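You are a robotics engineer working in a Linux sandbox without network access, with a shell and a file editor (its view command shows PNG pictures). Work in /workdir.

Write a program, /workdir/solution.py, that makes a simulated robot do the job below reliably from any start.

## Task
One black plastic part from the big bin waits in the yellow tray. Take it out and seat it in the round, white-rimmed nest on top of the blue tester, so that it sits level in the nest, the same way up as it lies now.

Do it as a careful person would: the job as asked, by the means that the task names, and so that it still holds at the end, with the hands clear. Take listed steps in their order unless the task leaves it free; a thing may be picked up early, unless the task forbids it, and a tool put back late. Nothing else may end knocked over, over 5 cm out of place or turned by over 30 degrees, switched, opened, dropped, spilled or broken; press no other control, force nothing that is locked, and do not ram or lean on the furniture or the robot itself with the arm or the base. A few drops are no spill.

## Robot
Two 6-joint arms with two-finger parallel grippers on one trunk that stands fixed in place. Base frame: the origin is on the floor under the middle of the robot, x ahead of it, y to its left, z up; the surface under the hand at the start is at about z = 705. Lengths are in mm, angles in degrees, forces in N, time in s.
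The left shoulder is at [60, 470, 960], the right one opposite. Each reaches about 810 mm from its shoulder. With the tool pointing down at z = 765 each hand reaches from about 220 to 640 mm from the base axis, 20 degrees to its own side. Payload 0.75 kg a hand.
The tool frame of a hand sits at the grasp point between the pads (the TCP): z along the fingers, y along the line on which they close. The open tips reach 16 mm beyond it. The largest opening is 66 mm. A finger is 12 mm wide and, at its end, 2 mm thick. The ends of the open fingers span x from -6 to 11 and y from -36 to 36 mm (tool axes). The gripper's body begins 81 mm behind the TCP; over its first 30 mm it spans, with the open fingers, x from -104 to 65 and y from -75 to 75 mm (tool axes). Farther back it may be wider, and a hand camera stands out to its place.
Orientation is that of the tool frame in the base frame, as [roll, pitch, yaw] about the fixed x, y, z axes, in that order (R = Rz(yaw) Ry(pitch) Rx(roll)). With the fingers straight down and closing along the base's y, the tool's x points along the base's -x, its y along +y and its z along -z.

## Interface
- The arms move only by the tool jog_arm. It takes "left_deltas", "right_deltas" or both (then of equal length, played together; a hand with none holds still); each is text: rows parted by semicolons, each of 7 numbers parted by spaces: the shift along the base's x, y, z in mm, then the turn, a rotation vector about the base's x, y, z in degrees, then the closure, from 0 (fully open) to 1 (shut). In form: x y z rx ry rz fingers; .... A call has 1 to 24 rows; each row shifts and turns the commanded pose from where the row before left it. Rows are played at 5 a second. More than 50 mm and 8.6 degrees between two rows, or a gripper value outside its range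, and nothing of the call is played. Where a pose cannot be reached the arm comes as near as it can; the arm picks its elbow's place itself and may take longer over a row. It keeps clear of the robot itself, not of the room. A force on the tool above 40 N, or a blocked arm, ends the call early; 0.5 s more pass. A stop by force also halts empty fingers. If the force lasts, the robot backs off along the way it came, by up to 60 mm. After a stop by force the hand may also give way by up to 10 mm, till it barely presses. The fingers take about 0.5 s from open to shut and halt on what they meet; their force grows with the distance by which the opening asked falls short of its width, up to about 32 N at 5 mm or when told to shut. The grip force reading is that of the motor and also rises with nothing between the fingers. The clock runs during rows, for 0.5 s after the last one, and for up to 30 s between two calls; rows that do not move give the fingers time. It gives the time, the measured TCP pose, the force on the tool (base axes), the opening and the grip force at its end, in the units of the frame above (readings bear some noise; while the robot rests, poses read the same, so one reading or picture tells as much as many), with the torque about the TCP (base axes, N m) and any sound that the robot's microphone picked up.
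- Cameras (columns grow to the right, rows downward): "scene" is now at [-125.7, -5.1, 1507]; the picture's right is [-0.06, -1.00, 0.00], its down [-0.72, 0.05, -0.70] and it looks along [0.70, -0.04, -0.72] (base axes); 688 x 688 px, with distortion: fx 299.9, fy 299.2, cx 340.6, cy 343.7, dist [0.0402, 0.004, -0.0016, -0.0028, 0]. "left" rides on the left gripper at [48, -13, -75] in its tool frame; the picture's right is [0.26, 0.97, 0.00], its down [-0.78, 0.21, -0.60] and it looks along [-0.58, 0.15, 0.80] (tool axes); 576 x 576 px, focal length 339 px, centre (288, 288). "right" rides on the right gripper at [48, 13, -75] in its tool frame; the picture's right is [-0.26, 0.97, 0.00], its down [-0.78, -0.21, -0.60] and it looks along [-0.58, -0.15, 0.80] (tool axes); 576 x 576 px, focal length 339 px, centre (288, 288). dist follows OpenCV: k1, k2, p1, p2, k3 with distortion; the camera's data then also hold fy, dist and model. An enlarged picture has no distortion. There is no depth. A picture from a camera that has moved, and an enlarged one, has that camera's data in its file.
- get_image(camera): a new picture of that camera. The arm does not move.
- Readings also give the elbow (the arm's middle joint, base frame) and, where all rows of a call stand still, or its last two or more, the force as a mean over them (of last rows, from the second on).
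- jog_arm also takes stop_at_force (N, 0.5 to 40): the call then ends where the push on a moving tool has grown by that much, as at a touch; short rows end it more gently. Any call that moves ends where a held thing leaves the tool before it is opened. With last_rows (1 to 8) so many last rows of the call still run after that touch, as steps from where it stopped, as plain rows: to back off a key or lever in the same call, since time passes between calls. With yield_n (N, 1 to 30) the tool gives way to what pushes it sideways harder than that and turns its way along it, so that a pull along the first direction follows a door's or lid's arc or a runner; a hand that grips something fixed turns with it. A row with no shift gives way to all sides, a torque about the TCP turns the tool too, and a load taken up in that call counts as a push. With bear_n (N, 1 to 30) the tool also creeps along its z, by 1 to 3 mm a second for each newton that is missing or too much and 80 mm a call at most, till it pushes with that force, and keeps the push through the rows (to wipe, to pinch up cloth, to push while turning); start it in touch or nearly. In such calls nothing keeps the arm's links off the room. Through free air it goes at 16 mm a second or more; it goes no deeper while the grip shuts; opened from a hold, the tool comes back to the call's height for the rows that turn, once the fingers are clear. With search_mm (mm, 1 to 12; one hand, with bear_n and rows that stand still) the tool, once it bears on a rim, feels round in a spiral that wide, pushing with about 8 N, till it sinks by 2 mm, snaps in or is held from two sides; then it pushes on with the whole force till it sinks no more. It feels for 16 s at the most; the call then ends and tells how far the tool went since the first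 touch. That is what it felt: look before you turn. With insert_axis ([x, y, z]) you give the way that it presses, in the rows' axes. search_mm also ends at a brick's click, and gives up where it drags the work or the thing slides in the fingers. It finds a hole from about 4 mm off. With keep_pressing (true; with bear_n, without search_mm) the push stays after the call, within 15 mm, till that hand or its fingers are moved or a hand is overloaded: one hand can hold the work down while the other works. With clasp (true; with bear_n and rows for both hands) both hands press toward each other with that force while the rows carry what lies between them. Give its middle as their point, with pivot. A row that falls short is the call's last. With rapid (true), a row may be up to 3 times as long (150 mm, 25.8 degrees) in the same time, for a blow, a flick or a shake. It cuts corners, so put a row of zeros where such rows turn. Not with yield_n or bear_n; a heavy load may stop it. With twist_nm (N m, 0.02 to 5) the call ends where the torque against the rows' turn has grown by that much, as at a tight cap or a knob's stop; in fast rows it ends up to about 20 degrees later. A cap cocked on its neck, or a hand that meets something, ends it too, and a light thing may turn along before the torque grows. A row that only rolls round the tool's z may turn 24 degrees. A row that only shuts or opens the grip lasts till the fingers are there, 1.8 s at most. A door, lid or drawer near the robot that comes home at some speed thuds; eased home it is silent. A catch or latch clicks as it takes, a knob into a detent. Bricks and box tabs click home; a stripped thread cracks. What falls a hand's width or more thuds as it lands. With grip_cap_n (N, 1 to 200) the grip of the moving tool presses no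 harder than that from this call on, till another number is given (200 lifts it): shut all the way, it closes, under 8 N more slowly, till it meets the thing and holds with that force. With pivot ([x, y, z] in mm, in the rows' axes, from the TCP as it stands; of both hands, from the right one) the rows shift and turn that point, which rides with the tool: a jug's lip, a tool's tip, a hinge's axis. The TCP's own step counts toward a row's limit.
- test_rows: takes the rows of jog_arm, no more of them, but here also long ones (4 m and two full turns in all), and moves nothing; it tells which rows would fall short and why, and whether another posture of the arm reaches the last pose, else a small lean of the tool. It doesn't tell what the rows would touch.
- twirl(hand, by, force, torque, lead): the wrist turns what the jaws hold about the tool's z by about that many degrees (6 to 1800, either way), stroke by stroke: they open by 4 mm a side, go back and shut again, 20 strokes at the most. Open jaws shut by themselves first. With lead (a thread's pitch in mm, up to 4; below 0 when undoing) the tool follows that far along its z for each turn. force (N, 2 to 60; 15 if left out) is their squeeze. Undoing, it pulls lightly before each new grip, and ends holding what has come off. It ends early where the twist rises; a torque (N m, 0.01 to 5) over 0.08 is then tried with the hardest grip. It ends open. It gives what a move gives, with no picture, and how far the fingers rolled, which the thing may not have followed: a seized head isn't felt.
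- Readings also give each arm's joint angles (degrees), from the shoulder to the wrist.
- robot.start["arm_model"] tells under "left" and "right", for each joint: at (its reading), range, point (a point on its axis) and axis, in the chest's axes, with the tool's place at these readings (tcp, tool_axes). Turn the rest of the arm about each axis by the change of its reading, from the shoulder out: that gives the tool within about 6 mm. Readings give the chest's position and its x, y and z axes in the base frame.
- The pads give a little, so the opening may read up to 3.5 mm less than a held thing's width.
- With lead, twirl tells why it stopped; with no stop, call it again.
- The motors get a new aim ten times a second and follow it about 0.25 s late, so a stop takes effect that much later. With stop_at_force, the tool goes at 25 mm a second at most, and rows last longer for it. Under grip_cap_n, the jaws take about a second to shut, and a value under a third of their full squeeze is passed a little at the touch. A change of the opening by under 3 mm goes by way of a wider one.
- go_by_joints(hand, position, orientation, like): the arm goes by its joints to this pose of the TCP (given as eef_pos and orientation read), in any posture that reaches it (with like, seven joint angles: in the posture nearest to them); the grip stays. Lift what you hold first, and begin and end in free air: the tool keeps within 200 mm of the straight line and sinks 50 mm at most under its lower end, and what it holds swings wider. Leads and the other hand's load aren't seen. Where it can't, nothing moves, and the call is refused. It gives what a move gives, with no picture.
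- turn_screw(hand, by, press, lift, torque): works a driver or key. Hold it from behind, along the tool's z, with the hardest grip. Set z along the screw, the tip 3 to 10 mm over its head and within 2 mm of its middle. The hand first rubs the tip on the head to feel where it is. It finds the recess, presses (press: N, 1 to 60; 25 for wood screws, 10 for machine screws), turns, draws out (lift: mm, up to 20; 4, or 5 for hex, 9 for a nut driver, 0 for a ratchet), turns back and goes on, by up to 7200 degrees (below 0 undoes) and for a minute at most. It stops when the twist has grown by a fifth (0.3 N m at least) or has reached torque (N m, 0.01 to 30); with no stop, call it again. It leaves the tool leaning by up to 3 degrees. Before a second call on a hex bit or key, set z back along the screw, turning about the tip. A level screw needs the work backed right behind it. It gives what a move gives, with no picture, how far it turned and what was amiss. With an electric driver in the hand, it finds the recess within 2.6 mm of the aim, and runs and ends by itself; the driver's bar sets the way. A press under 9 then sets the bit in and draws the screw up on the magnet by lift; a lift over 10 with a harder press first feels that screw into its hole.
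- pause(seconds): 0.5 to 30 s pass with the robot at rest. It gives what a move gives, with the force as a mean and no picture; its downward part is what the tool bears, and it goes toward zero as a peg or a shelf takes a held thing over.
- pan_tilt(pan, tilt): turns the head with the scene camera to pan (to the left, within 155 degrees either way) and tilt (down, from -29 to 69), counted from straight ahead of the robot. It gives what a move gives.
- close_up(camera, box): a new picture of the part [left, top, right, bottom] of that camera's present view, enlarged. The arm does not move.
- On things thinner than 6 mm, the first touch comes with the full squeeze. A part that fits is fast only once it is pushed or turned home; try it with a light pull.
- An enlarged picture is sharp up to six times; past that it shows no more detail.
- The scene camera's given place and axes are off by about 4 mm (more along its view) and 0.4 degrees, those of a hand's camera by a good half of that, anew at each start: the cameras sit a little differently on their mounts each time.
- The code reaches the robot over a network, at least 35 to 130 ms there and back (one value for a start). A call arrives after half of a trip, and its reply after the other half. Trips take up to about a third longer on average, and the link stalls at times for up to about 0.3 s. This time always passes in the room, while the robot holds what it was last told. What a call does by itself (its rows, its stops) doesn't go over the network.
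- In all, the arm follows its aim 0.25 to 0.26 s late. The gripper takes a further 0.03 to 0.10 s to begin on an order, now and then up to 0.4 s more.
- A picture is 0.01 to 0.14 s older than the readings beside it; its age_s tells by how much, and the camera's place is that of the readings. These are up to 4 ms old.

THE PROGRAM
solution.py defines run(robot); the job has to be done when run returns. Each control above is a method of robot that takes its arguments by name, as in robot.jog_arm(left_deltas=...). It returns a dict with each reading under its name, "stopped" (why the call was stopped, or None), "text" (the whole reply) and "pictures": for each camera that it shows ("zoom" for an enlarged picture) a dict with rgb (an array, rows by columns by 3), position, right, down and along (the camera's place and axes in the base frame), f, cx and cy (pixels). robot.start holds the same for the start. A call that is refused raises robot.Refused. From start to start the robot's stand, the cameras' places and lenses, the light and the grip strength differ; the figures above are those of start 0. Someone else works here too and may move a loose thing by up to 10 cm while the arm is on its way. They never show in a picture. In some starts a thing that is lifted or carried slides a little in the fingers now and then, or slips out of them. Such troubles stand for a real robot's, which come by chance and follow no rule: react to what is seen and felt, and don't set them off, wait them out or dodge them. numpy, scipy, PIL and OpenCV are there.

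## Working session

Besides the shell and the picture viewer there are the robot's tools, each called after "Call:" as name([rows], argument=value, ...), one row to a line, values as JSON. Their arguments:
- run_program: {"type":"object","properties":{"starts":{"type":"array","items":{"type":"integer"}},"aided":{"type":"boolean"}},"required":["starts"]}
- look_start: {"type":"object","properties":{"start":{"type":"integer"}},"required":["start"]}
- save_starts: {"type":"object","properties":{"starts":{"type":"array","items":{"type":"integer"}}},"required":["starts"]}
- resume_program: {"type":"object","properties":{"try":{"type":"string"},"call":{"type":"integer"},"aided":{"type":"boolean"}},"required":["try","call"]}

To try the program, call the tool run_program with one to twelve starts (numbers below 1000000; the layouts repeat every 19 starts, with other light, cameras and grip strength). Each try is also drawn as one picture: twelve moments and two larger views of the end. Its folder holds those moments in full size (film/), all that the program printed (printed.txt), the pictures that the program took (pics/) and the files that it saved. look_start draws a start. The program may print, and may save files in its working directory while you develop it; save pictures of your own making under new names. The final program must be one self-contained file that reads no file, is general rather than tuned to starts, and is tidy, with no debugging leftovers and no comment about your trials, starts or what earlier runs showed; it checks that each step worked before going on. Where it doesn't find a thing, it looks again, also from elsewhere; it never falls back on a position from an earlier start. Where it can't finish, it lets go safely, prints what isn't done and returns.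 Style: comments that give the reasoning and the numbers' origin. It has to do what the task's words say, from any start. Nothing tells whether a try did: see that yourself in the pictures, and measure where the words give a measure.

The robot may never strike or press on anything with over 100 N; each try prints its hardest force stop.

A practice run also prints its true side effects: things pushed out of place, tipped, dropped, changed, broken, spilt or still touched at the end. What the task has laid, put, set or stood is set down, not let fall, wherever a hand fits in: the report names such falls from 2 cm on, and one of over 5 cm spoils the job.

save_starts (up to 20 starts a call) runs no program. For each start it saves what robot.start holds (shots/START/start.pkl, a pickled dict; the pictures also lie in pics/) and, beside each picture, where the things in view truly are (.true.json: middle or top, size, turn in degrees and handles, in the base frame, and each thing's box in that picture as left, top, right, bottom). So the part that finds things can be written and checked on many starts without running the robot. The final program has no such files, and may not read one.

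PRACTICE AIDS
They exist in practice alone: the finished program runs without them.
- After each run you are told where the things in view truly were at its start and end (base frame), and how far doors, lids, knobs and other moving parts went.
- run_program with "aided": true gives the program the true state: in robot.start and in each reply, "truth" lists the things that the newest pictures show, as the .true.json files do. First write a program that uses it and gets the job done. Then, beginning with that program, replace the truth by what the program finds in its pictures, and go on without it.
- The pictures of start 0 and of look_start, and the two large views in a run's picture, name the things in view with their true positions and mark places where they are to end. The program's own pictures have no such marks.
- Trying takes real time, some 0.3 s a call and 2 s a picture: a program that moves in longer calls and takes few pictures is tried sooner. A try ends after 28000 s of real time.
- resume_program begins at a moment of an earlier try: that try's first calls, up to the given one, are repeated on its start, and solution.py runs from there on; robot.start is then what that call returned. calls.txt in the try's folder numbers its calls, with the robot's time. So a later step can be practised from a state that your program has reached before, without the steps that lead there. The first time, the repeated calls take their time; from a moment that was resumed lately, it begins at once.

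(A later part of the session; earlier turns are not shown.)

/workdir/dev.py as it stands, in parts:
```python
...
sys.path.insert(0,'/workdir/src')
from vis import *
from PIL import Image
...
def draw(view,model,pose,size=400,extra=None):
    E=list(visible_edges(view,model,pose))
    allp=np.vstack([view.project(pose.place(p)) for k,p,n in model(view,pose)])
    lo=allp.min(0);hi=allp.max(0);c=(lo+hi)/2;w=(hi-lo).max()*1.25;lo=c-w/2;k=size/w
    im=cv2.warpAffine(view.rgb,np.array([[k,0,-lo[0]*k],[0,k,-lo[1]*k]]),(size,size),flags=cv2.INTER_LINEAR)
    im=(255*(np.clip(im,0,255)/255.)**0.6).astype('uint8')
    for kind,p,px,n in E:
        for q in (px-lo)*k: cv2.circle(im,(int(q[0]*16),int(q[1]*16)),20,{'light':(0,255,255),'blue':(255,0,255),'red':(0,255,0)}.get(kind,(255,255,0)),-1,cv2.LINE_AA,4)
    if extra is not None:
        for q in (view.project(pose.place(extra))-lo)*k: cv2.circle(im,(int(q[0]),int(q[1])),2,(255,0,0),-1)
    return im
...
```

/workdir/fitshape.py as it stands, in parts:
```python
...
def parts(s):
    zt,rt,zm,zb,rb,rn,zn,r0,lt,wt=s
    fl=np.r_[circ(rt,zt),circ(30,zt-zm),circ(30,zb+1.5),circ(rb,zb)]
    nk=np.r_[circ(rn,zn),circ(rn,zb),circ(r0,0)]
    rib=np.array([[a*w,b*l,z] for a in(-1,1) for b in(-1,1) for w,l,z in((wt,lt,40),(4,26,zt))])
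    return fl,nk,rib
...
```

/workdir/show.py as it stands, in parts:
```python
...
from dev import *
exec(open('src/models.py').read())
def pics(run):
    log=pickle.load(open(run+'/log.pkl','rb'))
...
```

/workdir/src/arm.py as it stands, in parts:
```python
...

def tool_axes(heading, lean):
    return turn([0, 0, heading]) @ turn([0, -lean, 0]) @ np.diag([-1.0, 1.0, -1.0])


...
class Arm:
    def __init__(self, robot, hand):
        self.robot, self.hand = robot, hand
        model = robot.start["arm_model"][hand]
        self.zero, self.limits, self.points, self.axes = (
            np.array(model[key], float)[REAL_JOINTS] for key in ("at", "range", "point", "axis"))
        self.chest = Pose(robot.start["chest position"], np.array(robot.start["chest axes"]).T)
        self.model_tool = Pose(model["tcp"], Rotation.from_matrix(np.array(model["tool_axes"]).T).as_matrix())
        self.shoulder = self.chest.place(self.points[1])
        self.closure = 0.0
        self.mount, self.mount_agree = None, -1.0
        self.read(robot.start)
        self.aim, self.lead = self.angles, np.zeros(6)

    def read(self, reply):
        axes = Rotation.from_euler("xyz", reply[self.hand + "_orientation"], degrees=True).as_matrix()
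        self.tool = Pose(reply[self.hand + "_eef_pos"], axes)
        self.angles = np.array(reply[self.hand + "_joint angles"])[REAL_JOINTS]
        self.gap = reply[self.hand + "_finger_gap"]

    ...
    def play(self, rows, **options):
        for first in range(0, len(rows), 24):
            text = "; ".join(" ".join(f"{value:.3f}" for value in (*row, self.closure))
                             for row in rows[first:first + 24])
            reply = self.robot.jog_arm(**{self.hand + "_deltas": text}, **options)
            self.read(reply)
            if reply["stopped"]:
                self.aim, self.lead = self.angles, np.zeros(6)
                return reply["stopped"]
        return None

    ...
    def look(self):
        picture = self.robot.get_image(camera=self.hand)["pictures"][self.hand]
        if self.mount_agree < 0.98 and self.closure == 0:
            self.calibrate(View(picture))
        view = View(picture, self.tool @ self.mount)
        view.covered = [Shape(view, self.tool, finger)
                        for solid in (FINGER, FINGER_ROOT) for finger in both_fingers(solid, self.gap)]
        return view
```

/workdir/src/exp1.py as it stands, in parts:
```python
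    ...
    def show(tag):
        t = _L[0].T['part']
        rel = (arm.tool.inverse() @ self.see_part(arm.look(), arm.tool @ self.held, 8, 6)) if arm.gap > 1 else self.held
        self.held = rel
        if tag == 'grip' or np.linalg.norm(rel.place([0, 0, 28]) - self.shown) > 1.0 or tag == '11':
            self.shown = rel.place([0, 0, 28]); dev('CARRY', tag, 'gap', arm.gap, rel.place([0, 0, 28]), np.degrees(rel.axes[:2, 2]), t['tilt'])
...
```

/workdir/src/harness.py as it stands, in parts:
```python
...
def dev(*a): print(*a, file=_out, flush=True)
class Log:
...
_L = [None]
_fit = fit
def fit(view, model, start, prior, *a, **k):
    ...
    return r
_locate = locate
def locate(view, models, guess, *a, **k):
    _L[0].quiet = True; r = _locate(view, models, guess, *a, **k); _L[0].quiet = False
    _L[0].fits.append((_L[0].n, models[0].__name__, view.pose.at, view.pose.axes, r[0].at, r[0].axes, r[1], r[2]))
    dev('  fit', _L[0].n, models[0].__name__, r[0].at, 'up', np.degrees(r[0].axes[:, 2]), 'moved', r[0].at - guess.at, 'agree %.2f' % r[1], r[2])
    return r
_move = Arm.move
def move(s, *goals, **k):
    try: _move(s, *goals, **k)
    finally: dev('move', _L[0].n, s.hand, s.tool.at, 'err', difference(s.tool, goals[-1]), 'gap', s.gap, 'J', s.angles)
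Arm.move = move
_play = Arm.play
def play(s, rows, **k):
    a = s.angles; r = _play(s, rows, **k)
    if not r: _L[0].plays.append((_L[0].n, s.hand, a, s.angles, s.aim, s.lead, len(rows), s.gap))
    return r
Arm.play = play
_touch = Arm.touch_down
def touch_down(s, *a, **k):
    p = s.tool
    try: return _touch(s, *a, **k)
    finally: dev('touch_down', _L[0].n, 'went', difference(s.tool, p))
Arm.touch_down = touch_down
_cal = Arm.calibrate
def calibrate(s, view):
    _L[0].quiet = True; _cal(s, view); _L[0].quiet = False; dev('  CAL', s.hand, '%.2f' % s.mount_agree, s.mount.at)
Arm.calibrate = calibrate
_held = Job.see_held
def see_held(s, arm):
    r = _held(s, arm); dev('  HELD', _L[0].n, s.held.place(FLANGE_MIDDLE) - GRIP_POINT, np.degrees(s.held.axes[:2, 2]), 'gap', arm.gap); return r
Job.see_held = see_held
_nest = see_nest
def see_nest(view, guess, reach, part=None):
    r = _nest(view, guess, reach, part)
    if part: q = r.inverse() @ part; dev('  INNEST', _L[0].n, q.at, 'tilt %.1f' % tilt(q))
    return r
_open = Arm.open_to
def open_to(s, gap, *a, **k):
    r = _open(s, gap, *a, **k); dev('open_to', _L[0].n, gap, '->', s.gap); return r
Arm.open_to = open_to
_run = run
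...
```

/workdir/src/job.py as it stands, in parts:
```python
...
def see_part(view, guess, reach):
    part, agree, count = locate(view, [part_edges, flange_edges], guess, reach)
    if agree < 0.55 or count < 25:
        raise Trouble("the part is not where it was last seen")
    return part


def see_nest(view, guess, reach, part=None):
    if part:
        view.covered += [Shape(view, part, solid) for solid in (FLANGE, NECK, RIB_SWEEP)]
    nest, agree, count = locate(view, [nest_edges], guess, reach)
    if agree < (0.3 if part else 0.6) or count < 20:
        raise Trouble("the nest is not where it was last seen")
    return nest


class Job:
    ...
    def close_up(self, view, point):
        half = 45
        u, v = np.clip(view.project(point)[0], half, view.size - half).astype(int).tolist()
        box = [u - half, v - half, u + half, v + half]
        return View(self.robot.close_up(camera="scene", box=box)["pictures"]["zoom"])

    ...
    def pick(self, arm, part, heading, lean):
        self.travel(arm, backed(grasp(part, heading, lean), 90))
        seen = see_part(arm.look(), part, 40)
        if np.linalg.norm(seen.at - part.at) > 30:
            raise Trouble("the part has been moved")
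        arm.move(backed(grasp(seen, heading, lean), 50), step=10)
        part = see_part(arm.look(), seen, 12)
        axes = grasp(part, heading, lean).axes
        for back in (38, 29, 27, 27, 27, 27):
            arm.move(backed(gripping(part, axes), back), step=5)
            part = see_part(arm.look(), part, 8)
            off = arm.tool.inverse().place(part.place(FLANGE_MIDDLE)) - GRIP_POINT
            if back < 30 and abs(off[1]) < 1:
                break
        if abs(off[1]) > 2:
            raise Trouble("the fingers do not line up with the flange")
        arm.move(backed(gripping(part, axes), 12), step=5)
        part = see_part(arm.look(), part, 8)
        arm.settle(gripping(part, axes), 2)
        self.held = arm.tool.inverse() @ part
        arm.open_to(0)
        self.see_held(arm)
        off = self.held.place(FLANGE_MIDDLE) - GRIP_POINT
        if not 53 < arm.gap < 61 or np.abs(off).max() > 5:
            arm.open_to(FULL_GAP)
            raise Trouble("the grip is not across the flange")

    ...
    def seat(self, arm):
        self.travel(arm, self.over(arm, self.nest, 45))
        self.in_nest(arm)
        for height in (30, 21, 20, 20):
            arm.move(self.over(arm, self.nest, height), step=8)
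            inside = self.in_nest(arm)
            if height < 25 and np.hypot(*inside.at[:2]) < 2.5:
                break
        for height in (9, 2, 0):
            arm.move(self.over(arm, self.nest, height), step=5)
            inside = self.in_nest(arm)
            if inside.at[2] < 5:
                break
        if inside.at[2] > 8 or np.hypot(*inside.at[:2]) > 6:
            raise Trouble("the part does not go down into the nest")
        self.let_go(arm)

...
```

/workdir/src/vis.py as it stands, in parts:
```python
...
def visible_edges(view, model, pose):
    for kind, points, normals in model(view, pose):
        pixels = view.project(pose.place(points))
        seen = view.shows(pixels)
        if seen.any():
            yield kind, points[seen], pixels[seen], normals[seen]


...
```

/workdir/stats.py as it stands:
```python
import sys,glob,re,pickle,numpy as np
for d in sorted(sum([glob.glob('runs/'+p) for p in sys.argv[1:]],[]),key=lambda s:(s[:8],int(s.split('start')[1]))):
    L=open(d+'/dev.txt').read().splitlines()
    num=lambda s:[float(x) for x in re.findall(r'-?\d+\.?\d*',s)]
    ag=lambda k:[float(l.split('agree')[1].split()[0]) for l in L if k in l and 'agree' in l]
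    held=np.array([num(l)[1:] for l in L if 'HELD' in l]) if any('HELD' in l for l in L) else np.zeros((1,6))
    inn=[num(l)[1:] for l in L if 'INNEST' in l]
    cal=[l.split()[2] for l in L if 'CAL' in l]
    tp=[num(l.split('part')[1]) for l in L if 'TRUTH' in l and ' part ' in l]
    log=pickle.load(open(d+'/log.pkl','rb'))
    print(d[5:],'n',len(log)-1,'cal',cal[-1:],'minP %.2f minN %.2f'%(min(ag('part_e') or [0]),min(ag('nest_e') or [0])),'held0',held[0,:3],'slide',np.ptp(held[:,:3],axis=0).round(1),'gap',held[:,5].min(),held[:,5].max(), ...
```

```bash
cd /workdir; cp -r src old/src2; rm src/vis.py src/models.py src/arm.py src/job.py src/exp1.py; cat > src/main.py <<'E'
"""Take the black part out of the yellow tray and seat it level in the tester's nest.

The scene camera places things to a centimetre or so, and the arm's readings are no better.
The last millimetres are therefore steered by the hand camera: it sees fingers, part and nest
in one picture, so only their places relative to each other count and the arm's errors drop out.
Lengths are in mm, angles in degrees.
"""
import cv2
import numpy as np
from scipy.ndimage import gaussian_filter1d
from scipy.spatial.transform import Rotation


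class Trouble(Exception):
    """A step did not work; the job is taken up again from a fresh look."""


# ---------------------------------------------------------------- geometry

UP = np.array([0.0, 0.0, 1.0])


class Pose:
    """A frame: its origin, and its axes as the columns of a matrix."""

    def __init__(self, at, axes=None):
        self.at = np.array(at, float)
        self.axes = np.eye(3) if axes is None else np.array(axes, float)

    def __matmul__(self, other):
        return Pose(self.place(other.at), self.axes @ other.axes)

    def place(self, points):
        return np.asarray(points, float) @ self.axes.T + self.at

    def inverse(self):
        return Pose(-self.axes.T @ self.at, self.axes.T)

    def moved(self, shift):
        return Pose(self.at + shift, self.axes)


def unit(v):
    return v / np.linalg.norm(v)


def level_length(v):
    return np.hypot(v[0], v[1])


def bearing(v):
    return np.degrees(np.arctan2(v[1], v[0]))


def tilt(pose):
    return np.degrees(np.arccos(np.clip(pose.axes[2, 2], -1, 1)))


def turn(vector):
    return cv2.Rodrigues(np.radians(np.asarray(vector, float)))[0]


def rotvec(matrix):
    return Rotation.from_matrix(matrix).as_rotvec(degrees=True)


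def squared_up(rows):
    """The rotation matrix nearest to three rounded axes."""
    return Rotation.from_matrix(np.transpose(rows)).as_matrix()


def difference(goal, pose):
    """The shift and turn from pose to goal, in the form of a row for jog_arm."""
    return np.r_[goal.at - pose.at, rotvec(goal.axes @ pose.axes.T)]


def circle(radius, z, count=48):
    a = np.arange(count) * 2 * np.pi / count
    return np.c_[radius * np.cos(a), radius * np.sin(a), np.full(count, float(z))]


def lathe(*profile):
    """The corners of a convex round solid, from (radius, z) pairs."""
    return np.vstack([circle(radius, z) for radius, z in profile])


def block(*sections):
    """The corners of a convex solid, from (x values, y values, z) sections."""
    return np.array([[x, y, z] for xs, ys, z in sections for x in xs for y in ys], float)


# ---------------------------------------------------------------- the things' sizes
# What the task does not give is measured on the things' outlines in the hand camera's picture.

BENCH_Z = 705.0  # given
TRAY_HALF, TRAY_HEIGHT = 80.0, 35.0

# The part is a cap: a neck below, a wide flange, a narrow rib on top. Origin: middle of its foot.
NECK = lathe((19.6, 0), (22.4, 2.4), (22.4, 22.7))
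FLANGE = lathe((29.4, 23.7), (30.8, 25.4), (30.8, 30))
RIB_SWEEP = lathe((27.7, 30), (22, 40))  # all that the rib can hide, however it is turned
FLANGE_MIDDLE = np.array([0.0, 0.0, 27.5])

# The nest is a white ring round a red floor. Origin: middle of the floor, where the foot belongs.
# Its throat leaves the neck 3.6 mm a side, and the two chamfers guide it in from 8 mm off.
NEST_Z = BENCH_Z + 43
NEST_DEPTH = 13.8
RING = lathe((33.1, NEST_DEPTH), (34.1, 12.8), (34.1, -1.5))
RING_TOP = lathe((33.1, NEST_DEPTH), (34.1, 12.8))
RING_MOUTH, RING_THROAT, NEST_FLOOR = circle(27.9, NEST_DEPTH), circle(26, 11.9), circle(26, 0)

# One finger in tool axes, y counted from its pad. Its tip is 16 mm beyond the TCP, as given.
FULL_GAP = 66.0
FINGERTIP = block(((-1.8, 8.1), (0.1, 2.0), 16))
FINGER = np.vstack([FINGERTIP, block(((-16.5, 16.9), (4.2,), -24), ((-13.0, 15.9), (20.5,), -24))])
FINGER_ROOT = block(((-16, 28), (0, 27), -42), ((-16, 28), (0, 30), -62))


def both_fingers(solid, gap):
    return [(solid + [0, gap / 2, 0]) * [1, side, 1] for side in (-1, 1)]


# ---------------------------------------------------------------- pictures and outlines

class View:
    """A picture without distortion, its camera's pose, and the shapes that cover parts of it."""

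    def __init__(self, picture, pose=None):
        rgb = picture["rgb"]
        self.f = picture["f"]
        self.centre = np.array([picture["cx"], picture["cy"]]) - 0.5  # OpenCV counts from a pixel's middle
        if picture.get("dist") is not None:
            lens, plain = (np.array([[self.f, 0, self.centre[0]], [0, fy, self.centre[1]], [0, 0, 1]])
                           for fy in (picture["fy"], self.f))
            rgb = cv2.undistort(rgb, lens, np.asarray(picture["dist"], float), None, plain)
        self.size = rgb.shape[0]
        self.pose = pose or Pose(picture["position"], squared_up([picture[k] for k in ("right", "down", "along")]))
        self.rgb = rgb.astype(np.float32)
        r, g, b = cv2.split(self.rgb)
        total = cv2.GaussianBlur(r + g + b, (0, 0), 3) + 30  # the 30 keeps grain in the dark from counting as colour
        self.maps = {"light": self.rgb.max(2), "blue": (b - r) / total, "red": (r - g) / total}
        self.covered = []

    def project(self, points):
        p = (np.atleast_2d(points) - self.pose.at) @ self.pose.axes
        return self.f * p[:, :2] / np.maximum(p[:, 2:], 1.0) + self.centre

    def scale(self, point):
        """Pixels to the mm at that point's distance."""
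        return self.f / max((point - self.pose.at) @ self.pose.axes[:, 2], 1.0)

    def shows(self, pixels, margin=3.0):
        seen = ((pixels > margin) & (pixels < self.size - 1 - margin)).all(1)
        for shape in self.covered:
            seen &= shape.distance(pixels) > margin
        return seen


def sample(image, pixels):
    flat = pixels.reshape(len(pixels), -1, 2).astype(np.float32)
    values = cv2.remap(image, flat, None, cv2.INTER_LINEAR, borderMode=cv2.BORDER_REPLICATE)
    return values.reshape(pixels.shape[:-1] + image.shape[2:])


class Shape:
    """The outline of a convex solid in a view."""

    def __init__(self, view, pose, solid):
        pixels = view.project(pose.place(solid))
        order = cv2.convexHull(pixels.astype(np.float32), returnPoints=False)[:, 0]
        self.corners, self.pixels = solid[order], pixels[order]
        sides = np.roll(self.pixels, -1, 0) - self.pixels
        self.lengths = np.linalg.norm(sides, axis=1) + 1e-9
        self.normals = sides[:, ::-1] * [1, -1] / self.lengths[:, None]

    def distance(self, pixels):
        """How far outside the pixels lie; below zero within."""
        return (pixels @ self.normals.T - (self.pixels * self.normals).sum(1)).max(1)

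    def rim(self, count):
        """Points of the solid spread evenly round the outline, and its outward normals there."""
        ends = np.cumsum(self.lengths)
        along = (np.arange(count) + 0.5) * ends[-1] / count
        side = np.searchsorted(ends, along)
        rest = ((ends[side] - along) / self.lengths[side])[:, None]
        points = rest * self.corners[side] + (1 - rest) * np.roll(self.corners, -1, 0)[side]
        return points, self.normals[side]


def outline(view, pose, solid, other, count):
    """That stretch of a solid's rim which does not fall on another solid of the same colour."""
    points, normals = Shape(view, pose, solid).rim(count)
    free = Shape(view, pose, other).distance(view.project(pose.place(points))) > 0.5
    return points[free], normals[free]


# A model lists the edges that a thing shows at a pose as (map, points, normals):
# at each point the map steps up along the normal.

def part_edges(view, pose):
    return [("light", *outline(view, pose, FLANGE, NECK, 80)), ("light", *outline(view, pose, NECK, FLANGE, 50))]


def flange_edges(view, pose):
    """The part without its neck, which vanishes in the nest and against shadows."""
    return [("light", *outline(view, pose, FLANGE, NECK, 100))]


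def nest_edges(view, pose):
    """The blue top round the ring, both edges of the white rim, and the red floor seen through it."""
    top, top_normals = Shape(view, pose, RING_TOP).rim(40)
    edges = [("blue", *Shape(view, pose, RING).rim(60)), ("light", top, -top_normals),
             ("light", *Shape(view, pose, RING_MOUTH).rim(40))]
    floor, throat = Shape(view, pose, NEST_FLOOR), Shape(view, pose, RING_THROAT)
    for shape, other in ((floor, throat), (throat, floor)):
        points, normals = shape.rim(50)
        inside = other.distance(view.project(pose.place(points))) < 0
        edges.append(("red", points[inside], -normals[inside]))
    return edges


def finger_edges(view, pose):
    """The last 30 mm of the open fingers, where their outline is plain."""
    edges = []
    for finger in both_fingers(FINGER, FULL_GAP):
        points, normals = Shape(view, pose, finger).rim(120)
        near_tip = points[:, 2] > -14
        edges.append(("light", points[near_tip], normals[near_tip]))
    return edges


def snap(view, kind, pixels, normals, reach, blur):
    """How far along each normal a map steps up (pixels), and how clear that step is (0 to 1)."""
    pitch = blur / 2
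    count = int(np.ceil(reach / pitch)) + 4
    steps = np.arange(-count, count + 1) * pitch
    beside = normals[:, None, None, ::-1] * [1, -1] * np.arange(-2, 3)[:, None] * blur  # five lines, against grain
    profile = sample(view.maps[kind], pixels[:, None, None] + steps[:, None, None] * normals[:, None, None] + beside)
    profile = profile.mean(2)
    slope = gaussian_filter1d(profile, 2, axis=1, order=1, mode="nearest") * 5  # scaled so that a unit step gives 1
    # Steps count in proportion to the brightness there, so that the light does not matter.
    level = gaussian_filter1d(profile, 6, axis=1, mode="nearest") + 15 if kind == "light" else 0.25
    clear = slope / level * ((slope >= np.roll(slope, 1, 1)) & (slope >= np.roll(slope, -1, 1)))
    best = 1 + np.argmax((clear * np.exp(-0.5 * (steps / (0.6 * reach)) ** 2))[:, 1:-1], 1)  # near steps go first
    rows = np.arange(len(pixels))
    before, top, after = (slope[rows, best + i] for i in (-1, 0, 1))
    fine = np.clip(0.5 * (before - after) / np.minimum(before - 2 * top + after, -1e-9), -1, 1)  # a parabola's top
    return steps[best] + fine * pitch, np.clip(clear[rows, best] / 0.2, 0, 1)  # a step by a fifth is fully clear


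def fit(view, model, start, prior, loose_at, loose_turn, reaches=(4, 3, 2, 1.5, 1.2)):
    """Move a model from start until its edges lie on the picture's, seeking them ever nearer (mm).

    What the picture leaves open stays at the prior, which may be off by loose_at and loose_turn.
    Gives the pose and its agreement: the share of the model's edge that has a clear step on it.
    """
    pose, scale = start, view.scale(start.at)
    loose = np.r_[np.ones(3) * loose_at, np.ones(3) * loose_turn]
    for reach in reaches:
        found = []
        for kind, points, normals in model(view, pose):
            pixels = view.project(pose.place(points))
            seen = view.shows(pixels)
            if seen.any():
                pixels, normals = pixels[seen], normals[seen]
                offset, clear = snap(view, kind, pixels, normals, max(2.0, reach * scale), max(0.9, 0.3 * scale))
                found.append((points[seen], pixels + offset[:, None] * normals, normals, clear))
        if not found:
            return pose, 0.0
        points, edges, normals, clear = (np.concatenate(column) for column in zip(*found))
        spread = max(0.5, 0.25 * reach * scale)
        for _ in range(4):  # Gauss-Newton, with weights that let glints and the rib drop out
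            placed = pose.place(points)
            pixels = view.project(placed)
            miss = ((edges - pixels) * normals).sum(1)
            depth = (placed - view.pose.at) @ view.pose.axes[:, 2]
            slant = ((pixels - view.centre) * normals).sum(1)
            push = np.c_[view.f * normals, -slant] @ view.pose.axes.T / depth[:, None]
            twist = np.radians(np.cross(placed - pose.at, push))
            jacobian = np.c_[push @ prior.axes, twist @ prior.axes]
            weight = clear / (1 + (miss / spread) ** 2) ** 2 / (3 * spread) ** 2
            drift = np.r_[(pose.at - prior.at) @ prior.axes, rotvec(prior.axes.T @ pose.axes)]
            step = np.linalg.solve(jacobian.T @ (weight[:, None] * jacobian) + np.diag(loose ** -2),
                                   jacobian.T @ (weight * miss) - drift / loose ** 2)
            pose = Pose(pose.at + prior.axes @ step[:3], turn(prior.axes @ step[3:]) @ pose.axes)
    # A scrap of outline, under 40 points, fits too easily to count in full.
    return pose, np.sum(clear * (np.abs(miss) < max(1.0, 0.6 * scale))) / max(len(points), 40)


def edge_directions(view, kind, shrink):
    """Unit vectors up the steps of a shrunk map; they fade where it is flat or covered."""
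    image = cv2.resize(view.maps[kind], None, fx=shrink, fy=shrink, interpolation=cv2.INTER_AREA)
    image = cv2.GaussianBlur(np.log(image + 15) if kind == "light" else image * 4, (0, 0), 1.0)
    field = np.array(np.gradient(image)[::-1])
    field /= np.sqrt((field ** 2).sum(0) + 0.04 ** 2)  # steps under 4 % a cell are grain and shading
    cells = np.indices(image.shape)[::-1].reshape(2, -1).T
    return field * view.shows((cells + 0.5) / shrink - 0.5).reshape(image.shape)


def search(view, model, guess, reach, depths):
    """Starting poses for a fit: at each depth from the guess, the best shift across the view."""
    scale = view.scale(guess.at)
    shrink = min(1.0, 0.8 / scale)  # cells of about a millimetre, well within a fit's reach
    span = int(np.ceil(reach * scale * shrink))
    width = 2 * span + 1
    fields = {kind: np.pad(edge_directions(view, kind, shrink), ((0, 0), (width, width), (width, width)))
              for kind in {edges[0] for edges in model(view, guess)}}
    for depth in depths:
        pose = guess.moved(unit(guess.at - view.pose.at) * depth)
        votes = np.zeros((width, width), np.float32)
        for kind, points, normals in model(view, pose):
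            cells = np.round((view.project(pose.place(points)) + 0.5) * shrink - 0.5).astype(int) + span + 1
            for (u, v), normal in zip(cells, normals):
                if 0 <= min(u, v) and max(u, v) + width <= fields[kind].shape[1]:
                    across, down = fields[kind][:, v:v + width, u:u + width]
                    votes += np.maximum(normal[0] * across + normal[1] * down, 0) ** 4
        v, u = np.unravel_index(np.argmax(votes), votes.shape)
        yield pose.moved(view.pose.axes[:, :2] @ [u - span, v - span] / (shrink * view.scale(pose.at)))


def locate(view, models, guess, reach, loose_turn=4):
    """The best fit of any of the models within reach of the guess, and its agreement.

    Glossy black plastic shows false edges just inside its outline, so several sizes are tried.
    The default turn allows for the 2 to 6 degrees by which the hand's readings are off.
    """
    starts = [guess, *search(view, models[0], guess, reach, reach * np.linspace(-0.6, 0.6, 5))]
    return max((fit(view, model, start, guess, reach, loose_turn) for start in starts for model in models),
               key=lambda result: result[1])


def see_part(view, guess, reach):
    part, agreement = locate(view, [part_edges, flange_edges], guess, reach)
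    if agreement < 0.55:  # rib, glints and fingers may take a third of a true outline
        raise Trouble("the part is not where it was last seen")
    return part


def see_nest(view, guess, reach, part=None):
    if part:
        view.covered += [Shape(view, part, solid) for solid in (NECK, FLANGE, RIB_SWEEP)]
    nest, agreement = locate(view, [nest_edges], guess, reach)
    if agreement < (0.35 if part else 0.6):  # the part's shadow blots out more than the part itself hides
        raise Trouble("the nest is not where it was last seen")
    return nest


# ---------------------------------------------------------------- rough finding, on a plan of the bench

MAP_PITCH = 2.0
MAP_X, MAP_Y = np.meshgrid(np.arange(100, 760, MAP_PITCH), np.arange(-600, 600, MAP_PITCH), indexing="ij")


def plan_view(view, z):
    """The level z as from above, and where it is seen. The grey bench serves to take out colour casts."""
    pixels = view.project(np.c_[MAP_X.ravel(), MAP_Y.ravel(), np.full(MAP_X.size, z)])
    seen = view.shows(pixels).reshape(MAP_X.shape)
    rgb = sample(view.rgb, pixels.reshape(MAP_X.shape + (2,))) + 4
    light = rgb.max(2)
    bench = seen & (light >= np.median(light[seen]))
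    return rgb / np.median((rgb / rgb.mean(2, keepdims=True))[bench], axis=0), seen


def band_mean(image, inner, outer):
    """For each cell, the mean over the ring between two radii round it."""
    steps = np.arange(-(outer // MAP_PITCH), outer // MAP_PITCH + 1) * MAP_PITCH
    radius = np.hypot(*np.meshgrid(steps, steps))
    kernel = ((radius >= inner) & (radius <= outer)).astype(np.float32)
    return cv2.filter2D(image.astype(np.float32), -1, kernel / kernel.sum())


def peaks(score, least, z):
    """The five best places, 50 mm apart or more. The bar is low, since a fit has the last word."""
    found = []
    while len(found) < 5 and score.max() > least:
        cell = np.unravel_index(np.argmax(score), score.shape)
        found.append(np.array([MAP_X[cell], MAP_Y[cell], z]))
        score = np.where(np.hypot(MAP_X - MAP_X[cell], MAP_Y - MAP_Y[cell]) < 50, -np.inf, score)
    return found


def nest_candidates(view):
    """Red spots with blue all round them, just outside the ring's radius."""
    rgb, seen = plan_view(view, NEST_Z)
    r, g, b = cv2.split(rgb / rgb.sum(2, keepdims=True))
    return peaks(np.minimum(band_mean(r - g, 0, 16), 2 * band_mean(b - r, 44, 52)) * seen, 0.04, NEST_Z)


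def part_candidates(view, nest):
    """Spots of the flange's size that are darker than most of what lies round them.

    The bin behind the tester and the sample tray, 650 mm along the bench, hold more such parts.
    """
    z = BENCH_Z + FLANGE_MIDDLE[2]
    rgb, seen = plan_view(view, z)
    light = np.log(rgb.max(2))
    smooth = band_mean(light, 0, 7)
    around = [np.roll(smooth, np.round(offset[:2] / MAP_PITCH).astype(int), (0, 1)) for offset in circle(44, 0, 12)]
    ours = (MAP_X < nest.at[0] + 70) & (np.hypot(MAP_X - nest.at[0], MAP_Y - nest.at[1]) < 480)
    return peaks((np.percentile(around, 30, axis=0) - band_mean(light, 0, 20)) * (seen & ours), 0.15, z)


def find_tray(view):
    """The pose of the largest yellow patch, if it is of the tray's size."""
    rgb, seen = plan_view(view, BENCH_Z + TRAY_HEIGHT)
    r, g, b = cv2.split(rgb)
    yellow = (seen & (g > 1.7 * b) & (r > 1.05 * g) & (r < 1.7 * g)).astype(np.uint8)
    blobs, _ = cv2.findContours(cv2.morphologyEx(yellow, cv2.MORPH_OPEN, np.ones((3, 3))),
                                cv2.RETR_EXTERNAL, cv2.CHAIN_APPROX_NONE)
    if not blobs:
        return None
    columns, rows = max(blobs, key=cv2.contourArea)[:, 0].T
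    points = np.c_[MAP_X[rows, columns], MAP_Y[rows, columns]].astype(np.float32)
    centre, size, angle = cv2.minAreaRect(points)
    if min(size) < TRAY_HALF or max(size) > 3 * TRAY_HALF:
        return None
    # The near walls smear in the plan or hide behind the robot, so measure from the far rims.
    axes = turn([0, 0, angle])
    away = np.where((centre - view.pose.at[:2]) @ axes[:2, :2] < 0, -1, 1)
    middle = ((points @ axes[:2, :2] * away).max(0) - TRAY_HALF) * away
    return Pose([*(axes[:2, :2] @ middle), BENCH_Z], axes)


# ---------------------------------------------------------------- the arm

REAL_JOINTS = [0, 1, 3, 4, 5, 6]  # the model's third joint has no range

# The soft joints stop short of their aim. Both tables come from joint readings set against the aim:
# friction holds each joint back by PLAY, and the arm's weight by SAG for each mm that it is stretched.
PLAY = np.array([0.15, 1.15, 0.25, 0.1, 0.1, 0.1])
SAG = np.array([0, -1.7, -1.1, 0, 0, 0]) / 300

# In the arm model the wrist is 200 mm behind the TCP and at most 606 mm from the shoulder. Near that
# limit the joints' friction reads as a force close to the 40 N stop, so some bend stays in the elbow.
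WRIST_BEHIND = 200.0
WRIST_REACH = 580.0


def tool_axes(heading, lean):
    """Fingers down, then leant out along the heading; the camera is on the low side."""
    return turn([0, 0, heading]) @ turn([0, -lean, 0]) @ np.diag([-1.0, 1.0, -1.0])


def backed(tool, distance):
    return tool.moved(-tool.axes[:, 2] * distance)


def between(start, goal, step):
    """Poses along the straight way to the goal, at most step mm and 4 degrees apart."""
    change = difference(goal, start)
    count = int(np.ceil(max(np.linalg.norm(change[:3]) / step, np.linalg.norm(change[3:]) / 4)))
    return [Pose(start.at + change[:3] * share, turn(change[3:] * share) @ start.axes)
            for share in np.linspace(0, 1, count + 1)[1:]]


class Arm:
    """One arm with its gripper and camera. Poses are in the frame of this arm's readings."""

    def __init__(self, robot, hand):
        self.robot, self.hand = robot, hand
        model = robot.start["arm_model"][hand]
        self.zero, self.points, self.axes = (np.array(model[k], float)[REAL_JOINTS] for k in ("at", "point", "axis"))
        self.model_tool = Pose(model["tcp"], squared_up(model["tool_axes"]))
        self.chest = Pose(robot.start["chest position"], squared_up(robot.start["chest axes"]))
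        self.shoulder = self.chest.place(self.points[1])
        self.side = np.sign(self.shoulder[1])
        self.closure = 0.0
        self.mount, self.mount_agreement = None, -1.0
        self.read(robot.start)
        self.forget_aim()

    def read(self, reply):
        axes = Rotation.from_euler("xyz", reply[self.hand + "_orientation"], degrees=True).as_matrix()
        self.tool = Pose(reply[self.hand + "_eef_pos"], axes)
        self.angles = np.array(reply[self.hand + "_joint angles"])[REAL_JOINTS]
        self.gap = reply[self.hand + "_finger_gap"]

    def forget_aim(self):
        """At the start and after a stop, the commanded pose is the measured one."""
        self.aim, self.lead = self.angles, np.zeros(6)

    def forward(self, angles):
        """The tool's pose at these joint angles, and how it changes with each of them."""
        frame, axes, points = self.chest, [], []
        for axis, point, angle in zip(self.axes, self.points, angles - self.zero):
            axes.append(frame.axes @ axis)
            points.append(frame.place(point))
            spin = turn(axis * angle)
            frame = frame @ Pose(point - spin @ point, spin)
        tool = frame @ self.model_tool
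        return tool, np.vstack([np.radians(np.cross(axes, tool.at - points)).T, np.transpose(axes)])

    def solve(self, goal, angles):
        """The joint angles for a pose close to that of the given ones, by damped Newton steps."""
        for _ in range(3):
            tool, jacobian = self.forward(angles)
            angles = angles + np.linalg.solve(jacobian.T @ jacobian + 1e-3 * np.eye(6),
                                              jacobian.T @ difference(goal, tool))
        return angles

    def heading_to(self, thing):
        return bearing(thing.at - self.shoulder)

    def reaches(self, tool):
        return np.linalg.norm(backed(tool, WRIST_BEHIND).at - self.shoulder) < WRIST_REACH

    def stretch(self, tool):
        return level_length(backed(tool, 150).at - self.shoulder)  # the hand's weight acts about there

    def rows_along(self, path):
        """Rows that take the measured tool along the path: the aim leads by the play and the sag."""
        rows, pose, angles = [], self.tool, self.solve(self.tool, self.angles)
        for goal in path:
            change = self.solve(goal, angles) - angles
            lead = np.clip(self.lead + PLAY * change / 0.15, -PLAY, PLAY)  # eased in, so that noise does not flip it
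            aim = self.aim + change + lead - self.lead + SAG * (self.stretch(goal) - self.stretch(pose))
            rows.append(difference(self.forward(aim)[0], self.forward(self.aim)[0]))
            pose, angles, self.aim, self.lead = goal, angles + change, aim, lead
        return rows

    def play(self, rows):
        for first in range(0, len(rows), 24):
            text = "; ".join(" ".join(f"{value:.3f}" for value in (*row, self.closure))
                             for row in rows[first:first + 24])
            reply = self.robot.jog_arm(**{self.hand + "_deltas": text})
            self.read(reply)
            if reply["stopped"]:
                self.forget_aim()
                raise Trouble(reply["stopped"])

    def move(self, *goals, step=15):
        """Go through the goals. A turning shoulder adds up to 30 mm of lead, and a row may have 50."""
        path = [self.tool]
        for goal in goals:
            path += between(path[-1], goal, step)
        self.play(self.rows_along(path[1:]) + [np.zeros(6)])
        if np.linalg.norm(goals[-1].at - self.tool.at) > 25:  # twice what soft joints account for
            raise Trouble(f"the {self.hand} hand falls short of its goal")

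    def touch_down(self):
        """Sink until the tool stays behind for two steps, which the soft arm turns into about 6 N.

        The force reading is no use for this: the joints' friction swamps it.
        """
        behind = 0.0
        for _ in range(35):
            goal = self.tool.moved(-4 * UP)
            self.move(goal)
            behind = behind / 2 + self.tool.at[2] - goal.at[2]
            if behind > 4.2:
                return

    def grip(self, closure):
        self.closure = closure
        self.play([np.zeros(6)] * 4)  # the fingers need 0.5 s, and up to 0.5 s to begin

    def holds(self):
        return self.closure == 1 and self.gap > 2

    def calibrate(self, view):
        """Find the camera's place on the hand, which is some mm off, from the fingers in its picture."""
        for start in search(view, finger_edges, self.tool, 9, range(-8, 9, 2)):
            tool, agreement = fit(view, finger_edges, start, self.tool, 3, 0.3, (3, 2, 1, 0.7))
            if agreement > self.mount_agreement:
                self.mount, self.mount_agreement = tool.inverse() @ view.pose, agreement

    def look(self):
        picture = self.robot.get_image(camera=self.hand)["pictures"][self.hand]
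        if self.closure == 0 and self.mount_agreement < 0.98:  # dark things behind the fingers blur their outline
            self.calibrate(View(picture))
        view = View(picture, self.tool @ self.mount)
        view.covered = [Shape(view, self.tool, finger)
                        for solid in (FINGER, FINGER_ROOT) for finger in both_fingers(solid, self.gap)]
        return view


# ---------------------------------------------------------------- the job

# The part is gripped across its flange, on the fingers' midline and 17.5 mm above their tips. There
# the flange beds into the pads, and the neck still hangs low enough to stand in the nest's ring.
GRIP_POINT = np.array([3.0, 0.0, -1.5])
GRIP_GAPS = (53, 61)  # the flange's 61.6 mm less the pads' give; the neck would read under 45

# Leaning brings the wrist nearer to the shoulder. Past 40 degrees the gripper's body, which begins
# 81 mm behind the TCP and 65 mm to the low side, comes down to the tray's rim.
LEANS = range(24, 41, 2)

# A post and hoses rise behind the nest, so the hands cross the bench in a lane 100 mm in front of it,
# with the part's foot above the tallest thing there, a bracket of 75 mm.
LANE = 100.0
TRAVEL_Z = BENCH_Z + 88 + FLANGE_MIDDLE[2]
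HOVER = 45.0  # the foot's height over the nest's floor at that level

ATTEMPTS = 8


def gripping(part, axes):
    return Pose(part.place(FLANGE_MIDDLE) - axes @ GRIP_POINT, axes)


def grasp(part, heading, lean):
    return gripping(part, part.axes @ tool_axes(heading, lean))


def grip_error(part_in_tool):
    return part_in_tool.place(FLANGE_MIDDLE) - GRIP_POINT


class Job:
    def __init__(self, robot):
        self.robot = robot
        self.arms = [Arm(robot, "left"), Arm(robot, "right")]
        self.nest = self.tray = None
        self.lane = np.inf
        self.held = None  # the part's pose in the tool frame
        self.picked_at = None  # the tool's pose as it gripped

    # Getting about

    def travel(self, arm, goal):
        start, end = arm.tool.at, goal.at
        height = max(start[2], end[2], TRAVEL_Z)
        arm.move(Pose([*start[:2], max(start[2], TRAVEL_Z)], arm.tool.axes),
                 Pose([min(start[0], self.lane), start[1], height], arm.tool.axes),
                 Pose([min(end[0], self.lane), end[1], height], goal.axes), goal)

    def park(self, arm):
        """Rest in front of the shoulder, out of the scene camera's way."""
        rest = Pose(arm.shoulder + [230, -arm.side * 110, 20], tool_axes(-arm.side * 25, 0))
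        if np.linalg.norm(rest.at - arm.tool.at) > 30:
            self.travel(arm, rest)

    def clear_hands(self):
        """Put back what is held, then open and park both hands."""
        for arm in self.arms:
            if arm.holds():
                self.put_down(arm, self.picked_at)
            elif arm.closure:
                arm.grip(0)
        for arm in self.arms:
            self.park(arm)

    # Finding

    def scene(self):
        return View(self.robot.get_image(camera="scene")["pictures"]["scene"])

    def views(self):
        """Pictures of the bench from one place after another, for as long as more are asked for."""
        yield self.scene()
        self.robot.pan_tilt(pan=0, tilt=55)  # straight at the bench
        yield self.scene()
        for arm in self.arms:
            # The hands also see the strip that the robot's own plate hides from the head.
            for reach, heading, lean in ((330, 35, 0), (400, 60, 0), (490, 68, 10)):
                axes = tool_axes(-arm.side * heading, lean)
                self.travel(arm, Pose(arm.shoulder + turn([0, 0, -arm.side * heading]) @ [reach, 0, -30], axes))
                yield arm.look()
            self.park(arm)

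    def enlarged(self, view, point):
        """A sharper view round a point of the scene picture; a hand's picture is sharp as it is."""
        if view.covered:
            return view
        half = 45  # pixels: some 140 mm of bench to each side
        u, v = np.clip(view.project(point)[0], half, view.size - half).astype(int).tolist()
        reply = self.robot.close_up(camera="scene", box=[u - half, v - half, u + half, v + half])
        return View(reply["pictures"]["zoom"])

    def find_nest(self, view):
        for at in nest_candidates(view):
            nest, agreement = locate(self.enlarged(view, at), [nest_edges], Pose(at), 25, 1)
            if agreement > 0.65:
                return nest
        return None

    def find_part(self, view):
        """The part standing upright, on the bench, in the tray or at the height of the tester's top."""
        for at in part_candidates(view, self.nest):
            close, ray = self.enlarged(view, at), at - view.pose.at
            guesses = [Pose(at + ray / ray[2] * (z - BENCH_Z) - FLANGE_MIDDLE) for z in (BENCH_Z, NEST_Z)]
            part, agreement = max((locate(close, [part_edges, flange_edges], guess, 25, 1) for guess in guesses),
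                                  key=lambda result: result[1])
            if agreement > 0.7:  # shadows and dark corners match half of the outline at best
                return part
        return None

    def survey(self):
        """Find nest, tray and part. The tester stays put, so a nest already found is kept."""
        for view in self.views():
            self.nest = self.nest or self.find_nest(view)
            self.tray = find_tray(view) or self.tray
            if self.nest and self.tray:
                self.lane = self.nest.at[0] - LANE
                part = self.find_part(view)
                if part:
                    return part
        raise Trouble("no upright part is in sight" if self.nest and self.tray else "nest or tray is not in sight")

    # Planning

    def seating_arm(self):
        return min(self.arms, key=lambda arm: np.linalg.norm(arm.shoulder - self.nest.at))

    def spare_spot(self):
        """A place that both arms reach: the bare bench before the tester, or the tray if it stands there."""
        spot = Pose([self.nest.at[0] - 135, self.nest.at[1] - 20, BENCH_Z])
        return self.tray if level_length(self.tray.at - spot.at) < 2 * TRAY_HALF else spot

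    def room(self, tool):
        """How far the open fingers stay from the tray's walls, taken where they pass its rim."""
        in_tray = self.tray.inverse() @ tool
        fingers = in_tray.place(block(((-11, 14), (-46, 46), -8)))
        side = np.sign(TRAY_HALF - np.abs(in_tray.at[:2]).max())
        return (side * (TRAY_HALF - np.abs(fingers[:, :2]).max(1))).min()

    def plan(self, part, more_lean):
        """The arm, heading and lean to grip with. The part stays level, so one lean serves both ends."""
        options = []
        for arm in self.arms:
            relay = arm is not self.seating_arm()
            target = self.spare_spot() if relay else self.nest
            for swing in range(-60, 61, 10):
                heading = arm.heading_to(part) + swing
                leans = [lean for lean in LEANS if arm.reaches(grasp(part, heading, lean))
                         and arm.reaches(grasp(target, arm.heading_to(target), lean))]
                if leans:
                    lean = min(leans[0] + more_lean, leans[-1])
                    # Room counts up to 15 mm; after that, a plain posture and no second hand.
                    room = min(self.room(grasp(part, heading, lean)), 15)
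                    options.append((room - abs(swing) / 20 - lean / 10 - 8 * relay, arm, heading, lean))
        if not options:
            raise Trouble("the part is out of reach")
        return max(options, key=lambda option: option[0])[1:]

    # Picking up

    def reach_for(self, arm, part, heading, lean):
        """Bring the open fingers round the flange, looking after each stage. Gives the part's pose."""
        self.travel(arm, backed(grasp(part, heading, lean), 90))
        seen = see_part(arm.look(), part, 40)
        if level_length(seen.at - part.at) > 35:  # more than both cameras' errors: the plan is stale
            raise Trouble("the part has been moved")
        arm.move(backed(grasp(seen, heading, lean), 50), step=10)
        part = see_part(arm.look(), seen, 12)
        # From here the hand keeps its turn, since each joint that reverses costs accuracy. The fingers
        # have 2.2 mm a side round the flange, and pass its top 21 mm before the end: line up by 28.
        axes = grasp(part, heading, lean).axes
        for back in (40, 30, 28, 28, 28, 28):
            arm.move(backed(gripping(part, axes), back), step=5)
            part = see_part(arm.look(), part, 8)
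            sideways = abs(grip_error(arm.tool.inverse() @ part)[1])
            if back < 40 and sideways < 1:
                break
        if sideways > 2:
            raise Trouble("the fingers do not line up with the flange")
        arm.move(backed(gripping(part, axes), 12), step=5)
        part = see_part(arm.look(), part, 8)
        for _ in range(3):
            arm.move(gripping(part, axes), step=5)
            if np.linalg.norm(grip_error(arm.tool.inverse() @ part)) < 2:
                break
        return part

    def see_held(self, arm):
        """Measure anew how the part sits in the fingers; it may have slid. Gives the view."""
        if not arm.holds():
            raise Trouble("the fingers are empty")
        view = arm.look()
        self.held = arm.tool.inverse() @ see_part(view, arm.tool @ self.held, 6)
        return view

    def check_grip(self, arm):
        self.see_held(arm)
        # 6 mm off the midline, the flange's widest point is near the pad's edge.
        if not GRIP_GAPS[0] < arm.gap < GRIP_GAPS[1] or np.abs(grip_error(self.held)).max() > 6:
            raise Trouble("the flange does not sit well in the fingers")

    def pick(self, arm, part, heading, lean):
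        part = self.reach_for(arm, part, heading, lean)
        self.held, self.picked_at = arm.tool.inverse() @ part, arm.tool
        arm.grip(1)
        try:
            self.check_grip(arm)
        except Trouble:
            arm.grip(0)  # the part still stands on its own
            raise
        arm.move(arm.tool.moved((TRAVEL_Z - arm.tool.at[2]) * UP), step=12)
        self.check_grip(arm)

    # Setting down

    def over(self, arm, target, height):
        """The tool pose that holds the part level above a target, with the hand heading straight out."""
        tool_in_part = self.held.inverse()
        spin = arm.heading_to(target) - bearing(-tool_in_part.axes[:, 0])
        return target @ Pose(height * UP, turn([0, 0, spin])) @ tool_in_part

    def let_go(self, arm):
        arm.grip(0)
        arm.move(backed(arm.tool, 45), step=8)

    def put_down(self, arm, tool):
        self.travel(arm, tool.moved(20 * UP))  # more than the readings can be off
        arm.touch_down()
        self.let_go(arm)

    def miss(self, arm, height):
        """How far the held part's foot is seen from a point on the nest's axis."""
        view = self.see_held(arm)
        part = arm.tool @ self.held
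        self.nest = see_nest(view, self.nest, 8, part)
        return self.nest.inverse().place(part.at) - height * UP

    def lower_to(self, arm, height, tries=1):
        for _ in range(tries):
            arm.move(self.over(arm, self.nest, height), step=6)
            miss = np.linalg.norm(self.miss(arm, height))
            if miss > 7:  # a free move ends within 4 mm; pushing on would lean on the ring
                raise Trouble("the part does not go down into the nest")
            if miss < 2.2:
                break

    def seat(self, arm):
        self.travel(arm, self.over(arm, self.nest, HOVER))
        self.miss(arm, HOVER)
        self.lower_to(arm, 31)
        self.lower_to(arm, NEST_DEPTH + 7, tries=3)
        self.lower_to(arm, NEST_DEPTH - 1)
        # The fingertips meet the ring when the foot is a few mm from the floor; let go just before.
        tips = self.held.inverse().place(FINGERTIP)[:, 2].min()
        self.lower_to(arm, np.clip(NEST_DEPTH - tips + 1, 0, NEST_DEPTH - 4), tries=2)
        self.let_go(arm)

    def is_seated(self, arm):
        """Caught on the ring, the part would stand 14 mm too high or lean by about 20 degrees."""
        view = arm.look()
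        part = see_part(view, self.nest, 10)
        in_nest = see_nest(view, self.nest, 8, part).inverse() @ part
        return level_length(in_nest.at) < 6.5 and abs(in_nest.at[2]) < 5 and tilt(in_nest) < 6

    # The whole

    def attempt(self, more_lean):
        """Work on from the state that is seen. Tells whether the part is seated now."""
        part = self.survey()
        arm, heading, lean = self.plan(part, more_lean)
        if arm is not self.seating_arm():
            self.pick(arm, part, heading, lean)
            self.put_down(arm, self.over(arm, self.spare_spot(), 0))
            return False
        # Look at the nest first, while no part hides it, and from the posture that will seat the part.
        self.travel(arm, grasp(self.nest.moved(HOVER * UP), arm.heading_to(self.nest), lean))
        if level_length(part.at - self.nest.at) > 35:
            guess, self.nest = self.nest, None  # to be sought anew if it is not there
            self.nest = see_nest(arm.look(), guess, 35)
        elif self.is_seated(arm):
            return True
        self.pick(arm, part, heading, lean)
        self.seat(arm)
        return self.is_seated(arm)

    def give_up(self):
        for _ in range(3):
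            try:
                self.clear_hands()
                return
            except Trouble as trouble:
                print("The hands are not clear yet:", trouble)

    def do(self):
        why = "the part is not in the nest yet"
        for count in range(ATTEMPTS):
            try:
                self.clear_hands()
                # A new lean gives other glints and another stretch than those that caused trouble.
                if self.attempt(more_lean=4 * (count % 3)):
                    self.clear_hands()
                    print("Done: the part sits level in the nest.")
                    return
            except (Trouble, self.robot.Refused) as trouble:
                why = trouble
                print("Trouble:", why)
        self.give_up()
        print("Not done: the part is not seen seated in the nest. Last trouble:", why)


def run(robot):
    Job(robot).do()
E
cat > build.sh <<'E'
#!/bin/bash
cd /workdir
if [ "$1" = final ]; then cp src/main.py solution.py
else cat src/main.py src/harness.py $1 > solution.py; fi
python3 -c "import solution" && rm -f dev.txt; wc -l solution.py
E
python3 - <<'E'
h=open('/workdir/src/harness.py').read()
h=h[:h.index('_fit = fit')]+'''_locate = locate
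def locate(view, models, guess, *a, **k):
    r = _locate(view, models, guess, *a, **k)
    _L[0].fits.append((_L[0].n, models[0].__name__, view.pose.at, view.pose.axes, r[0].at, r[0].axes, r[1], 0))
    dev('  fit' if a[1:] != (1,) else '  FIND', _L[0].n, models[0].__name__, r[0].at, 'up', np.degrees(r[0].axes[:, 2]), 'moved', r[0].at - guess.at, 'agree %.2f' % r[1])
    return r
_move = Arm.move
def move(s, *goals, **k):
    try: _move(s, *goals, **k)
    finally: dev('move', _L[0].n, s.hand, s.tool.at, 'err', difference(s.tool, goals[-1]), 'gap', s.gap, 'J', s.angles)
Arm.move = move
_cal = Arm.calibrate
def calibrate(s, view):
    _cal(s, view); dev('  CAL', s.hand, '%.2f' % s.mount_agreement, s.mount.at)
Arm.calibrate = calibrate
_held = Job.see_held
def see_held(s, arm):
    r = _held(s, arm); dev('  HELD', _L[0].n, grip_error(s.held), np.degrees(s.held.axes[:2, 2]), 'gap', arm.gap); return r
Job.see_held = see_held
_plan = Job.plan
def plan(s, part, *a):
    r = _plan(s, part, *a); dev('PLAN', part.at, 'tray', s.tray.at, r[0].hand, 'heading %.0f swing %.0f' % (r[1], r[1] - r[0].heading_to(part)), 'lean', r[2], 'room %.0f' % s.room(grasp(part, *r[1:]))); return r
Job.plan = plan
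_nest = see_nest
def see_nest(view, guess, reach, part=None):
    r = _nest(view, guess, reach, part)
    if part: q = r.inverse() @ part; dev('  INNEST', _L[0].n, q.at, 'tilt %.1f' % tilt(q))
    return r
_grip = Arm.grip
def grip(s, c):
    try: return _grip(s, c)
    finally: dev('grip', _L[0].n, c, '->', s.gap)
Arm.grip = grip
_run = run
_print = print
def run(robot):
    robot = _L[0] = Log(robot); robot.fits = []
    global print
    def print(*a, **k):
        if 'file' not in k: _print('PRINT', *a, file=_out, flush=True)
        _print(*a, **k)
    try: _run(robot)
    except Exception:
        dev(traceback.format_exc()); raise
    finally:
        pickle.dump(robot.log, open('log.pkl', 'wb')); pickle.dump(robot.fits, open('fits.pkl', 'wb'))
'''
open('/workdir/src/harness.py','w').write(h)
d=open('/workdir/dev.py').read().replace('from vis import *','from main import *').replace("    E=list(visible_edges(view,model,pose))","    E=[(k,p,view.project(pose.place(p))[view.shows(view.project(pose.place(p)))],n) for k,p,n in model(view,pose)]")
open('/workdir/dev.py','w').write(d)
s=open('/workdir/show.py').read().replace("exec(open('src/models.py').read())\n","")
open('/workdir/show.py','w').write(s)
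s=open('/workdir/stats.py').read().replace("if k in l and 'agree' in l","if k in l and 'fit' in l").replace("if 'PRINT' in l or","if ('PRINT' in l and 'Done' not in l) or").replace("'cal',cal[-1:],","'cal',cal[-1:],'find',[l.split()[-1] for l in L if 'FIND' in l],'lean',[l.split()[-3] for l in L if 'PLAN' in l],")
open('/workdir/stats.py','w').write(s)
E
./build.sh; awk 'length>120' src/main.py | head
```

```text
962 solution.py
```

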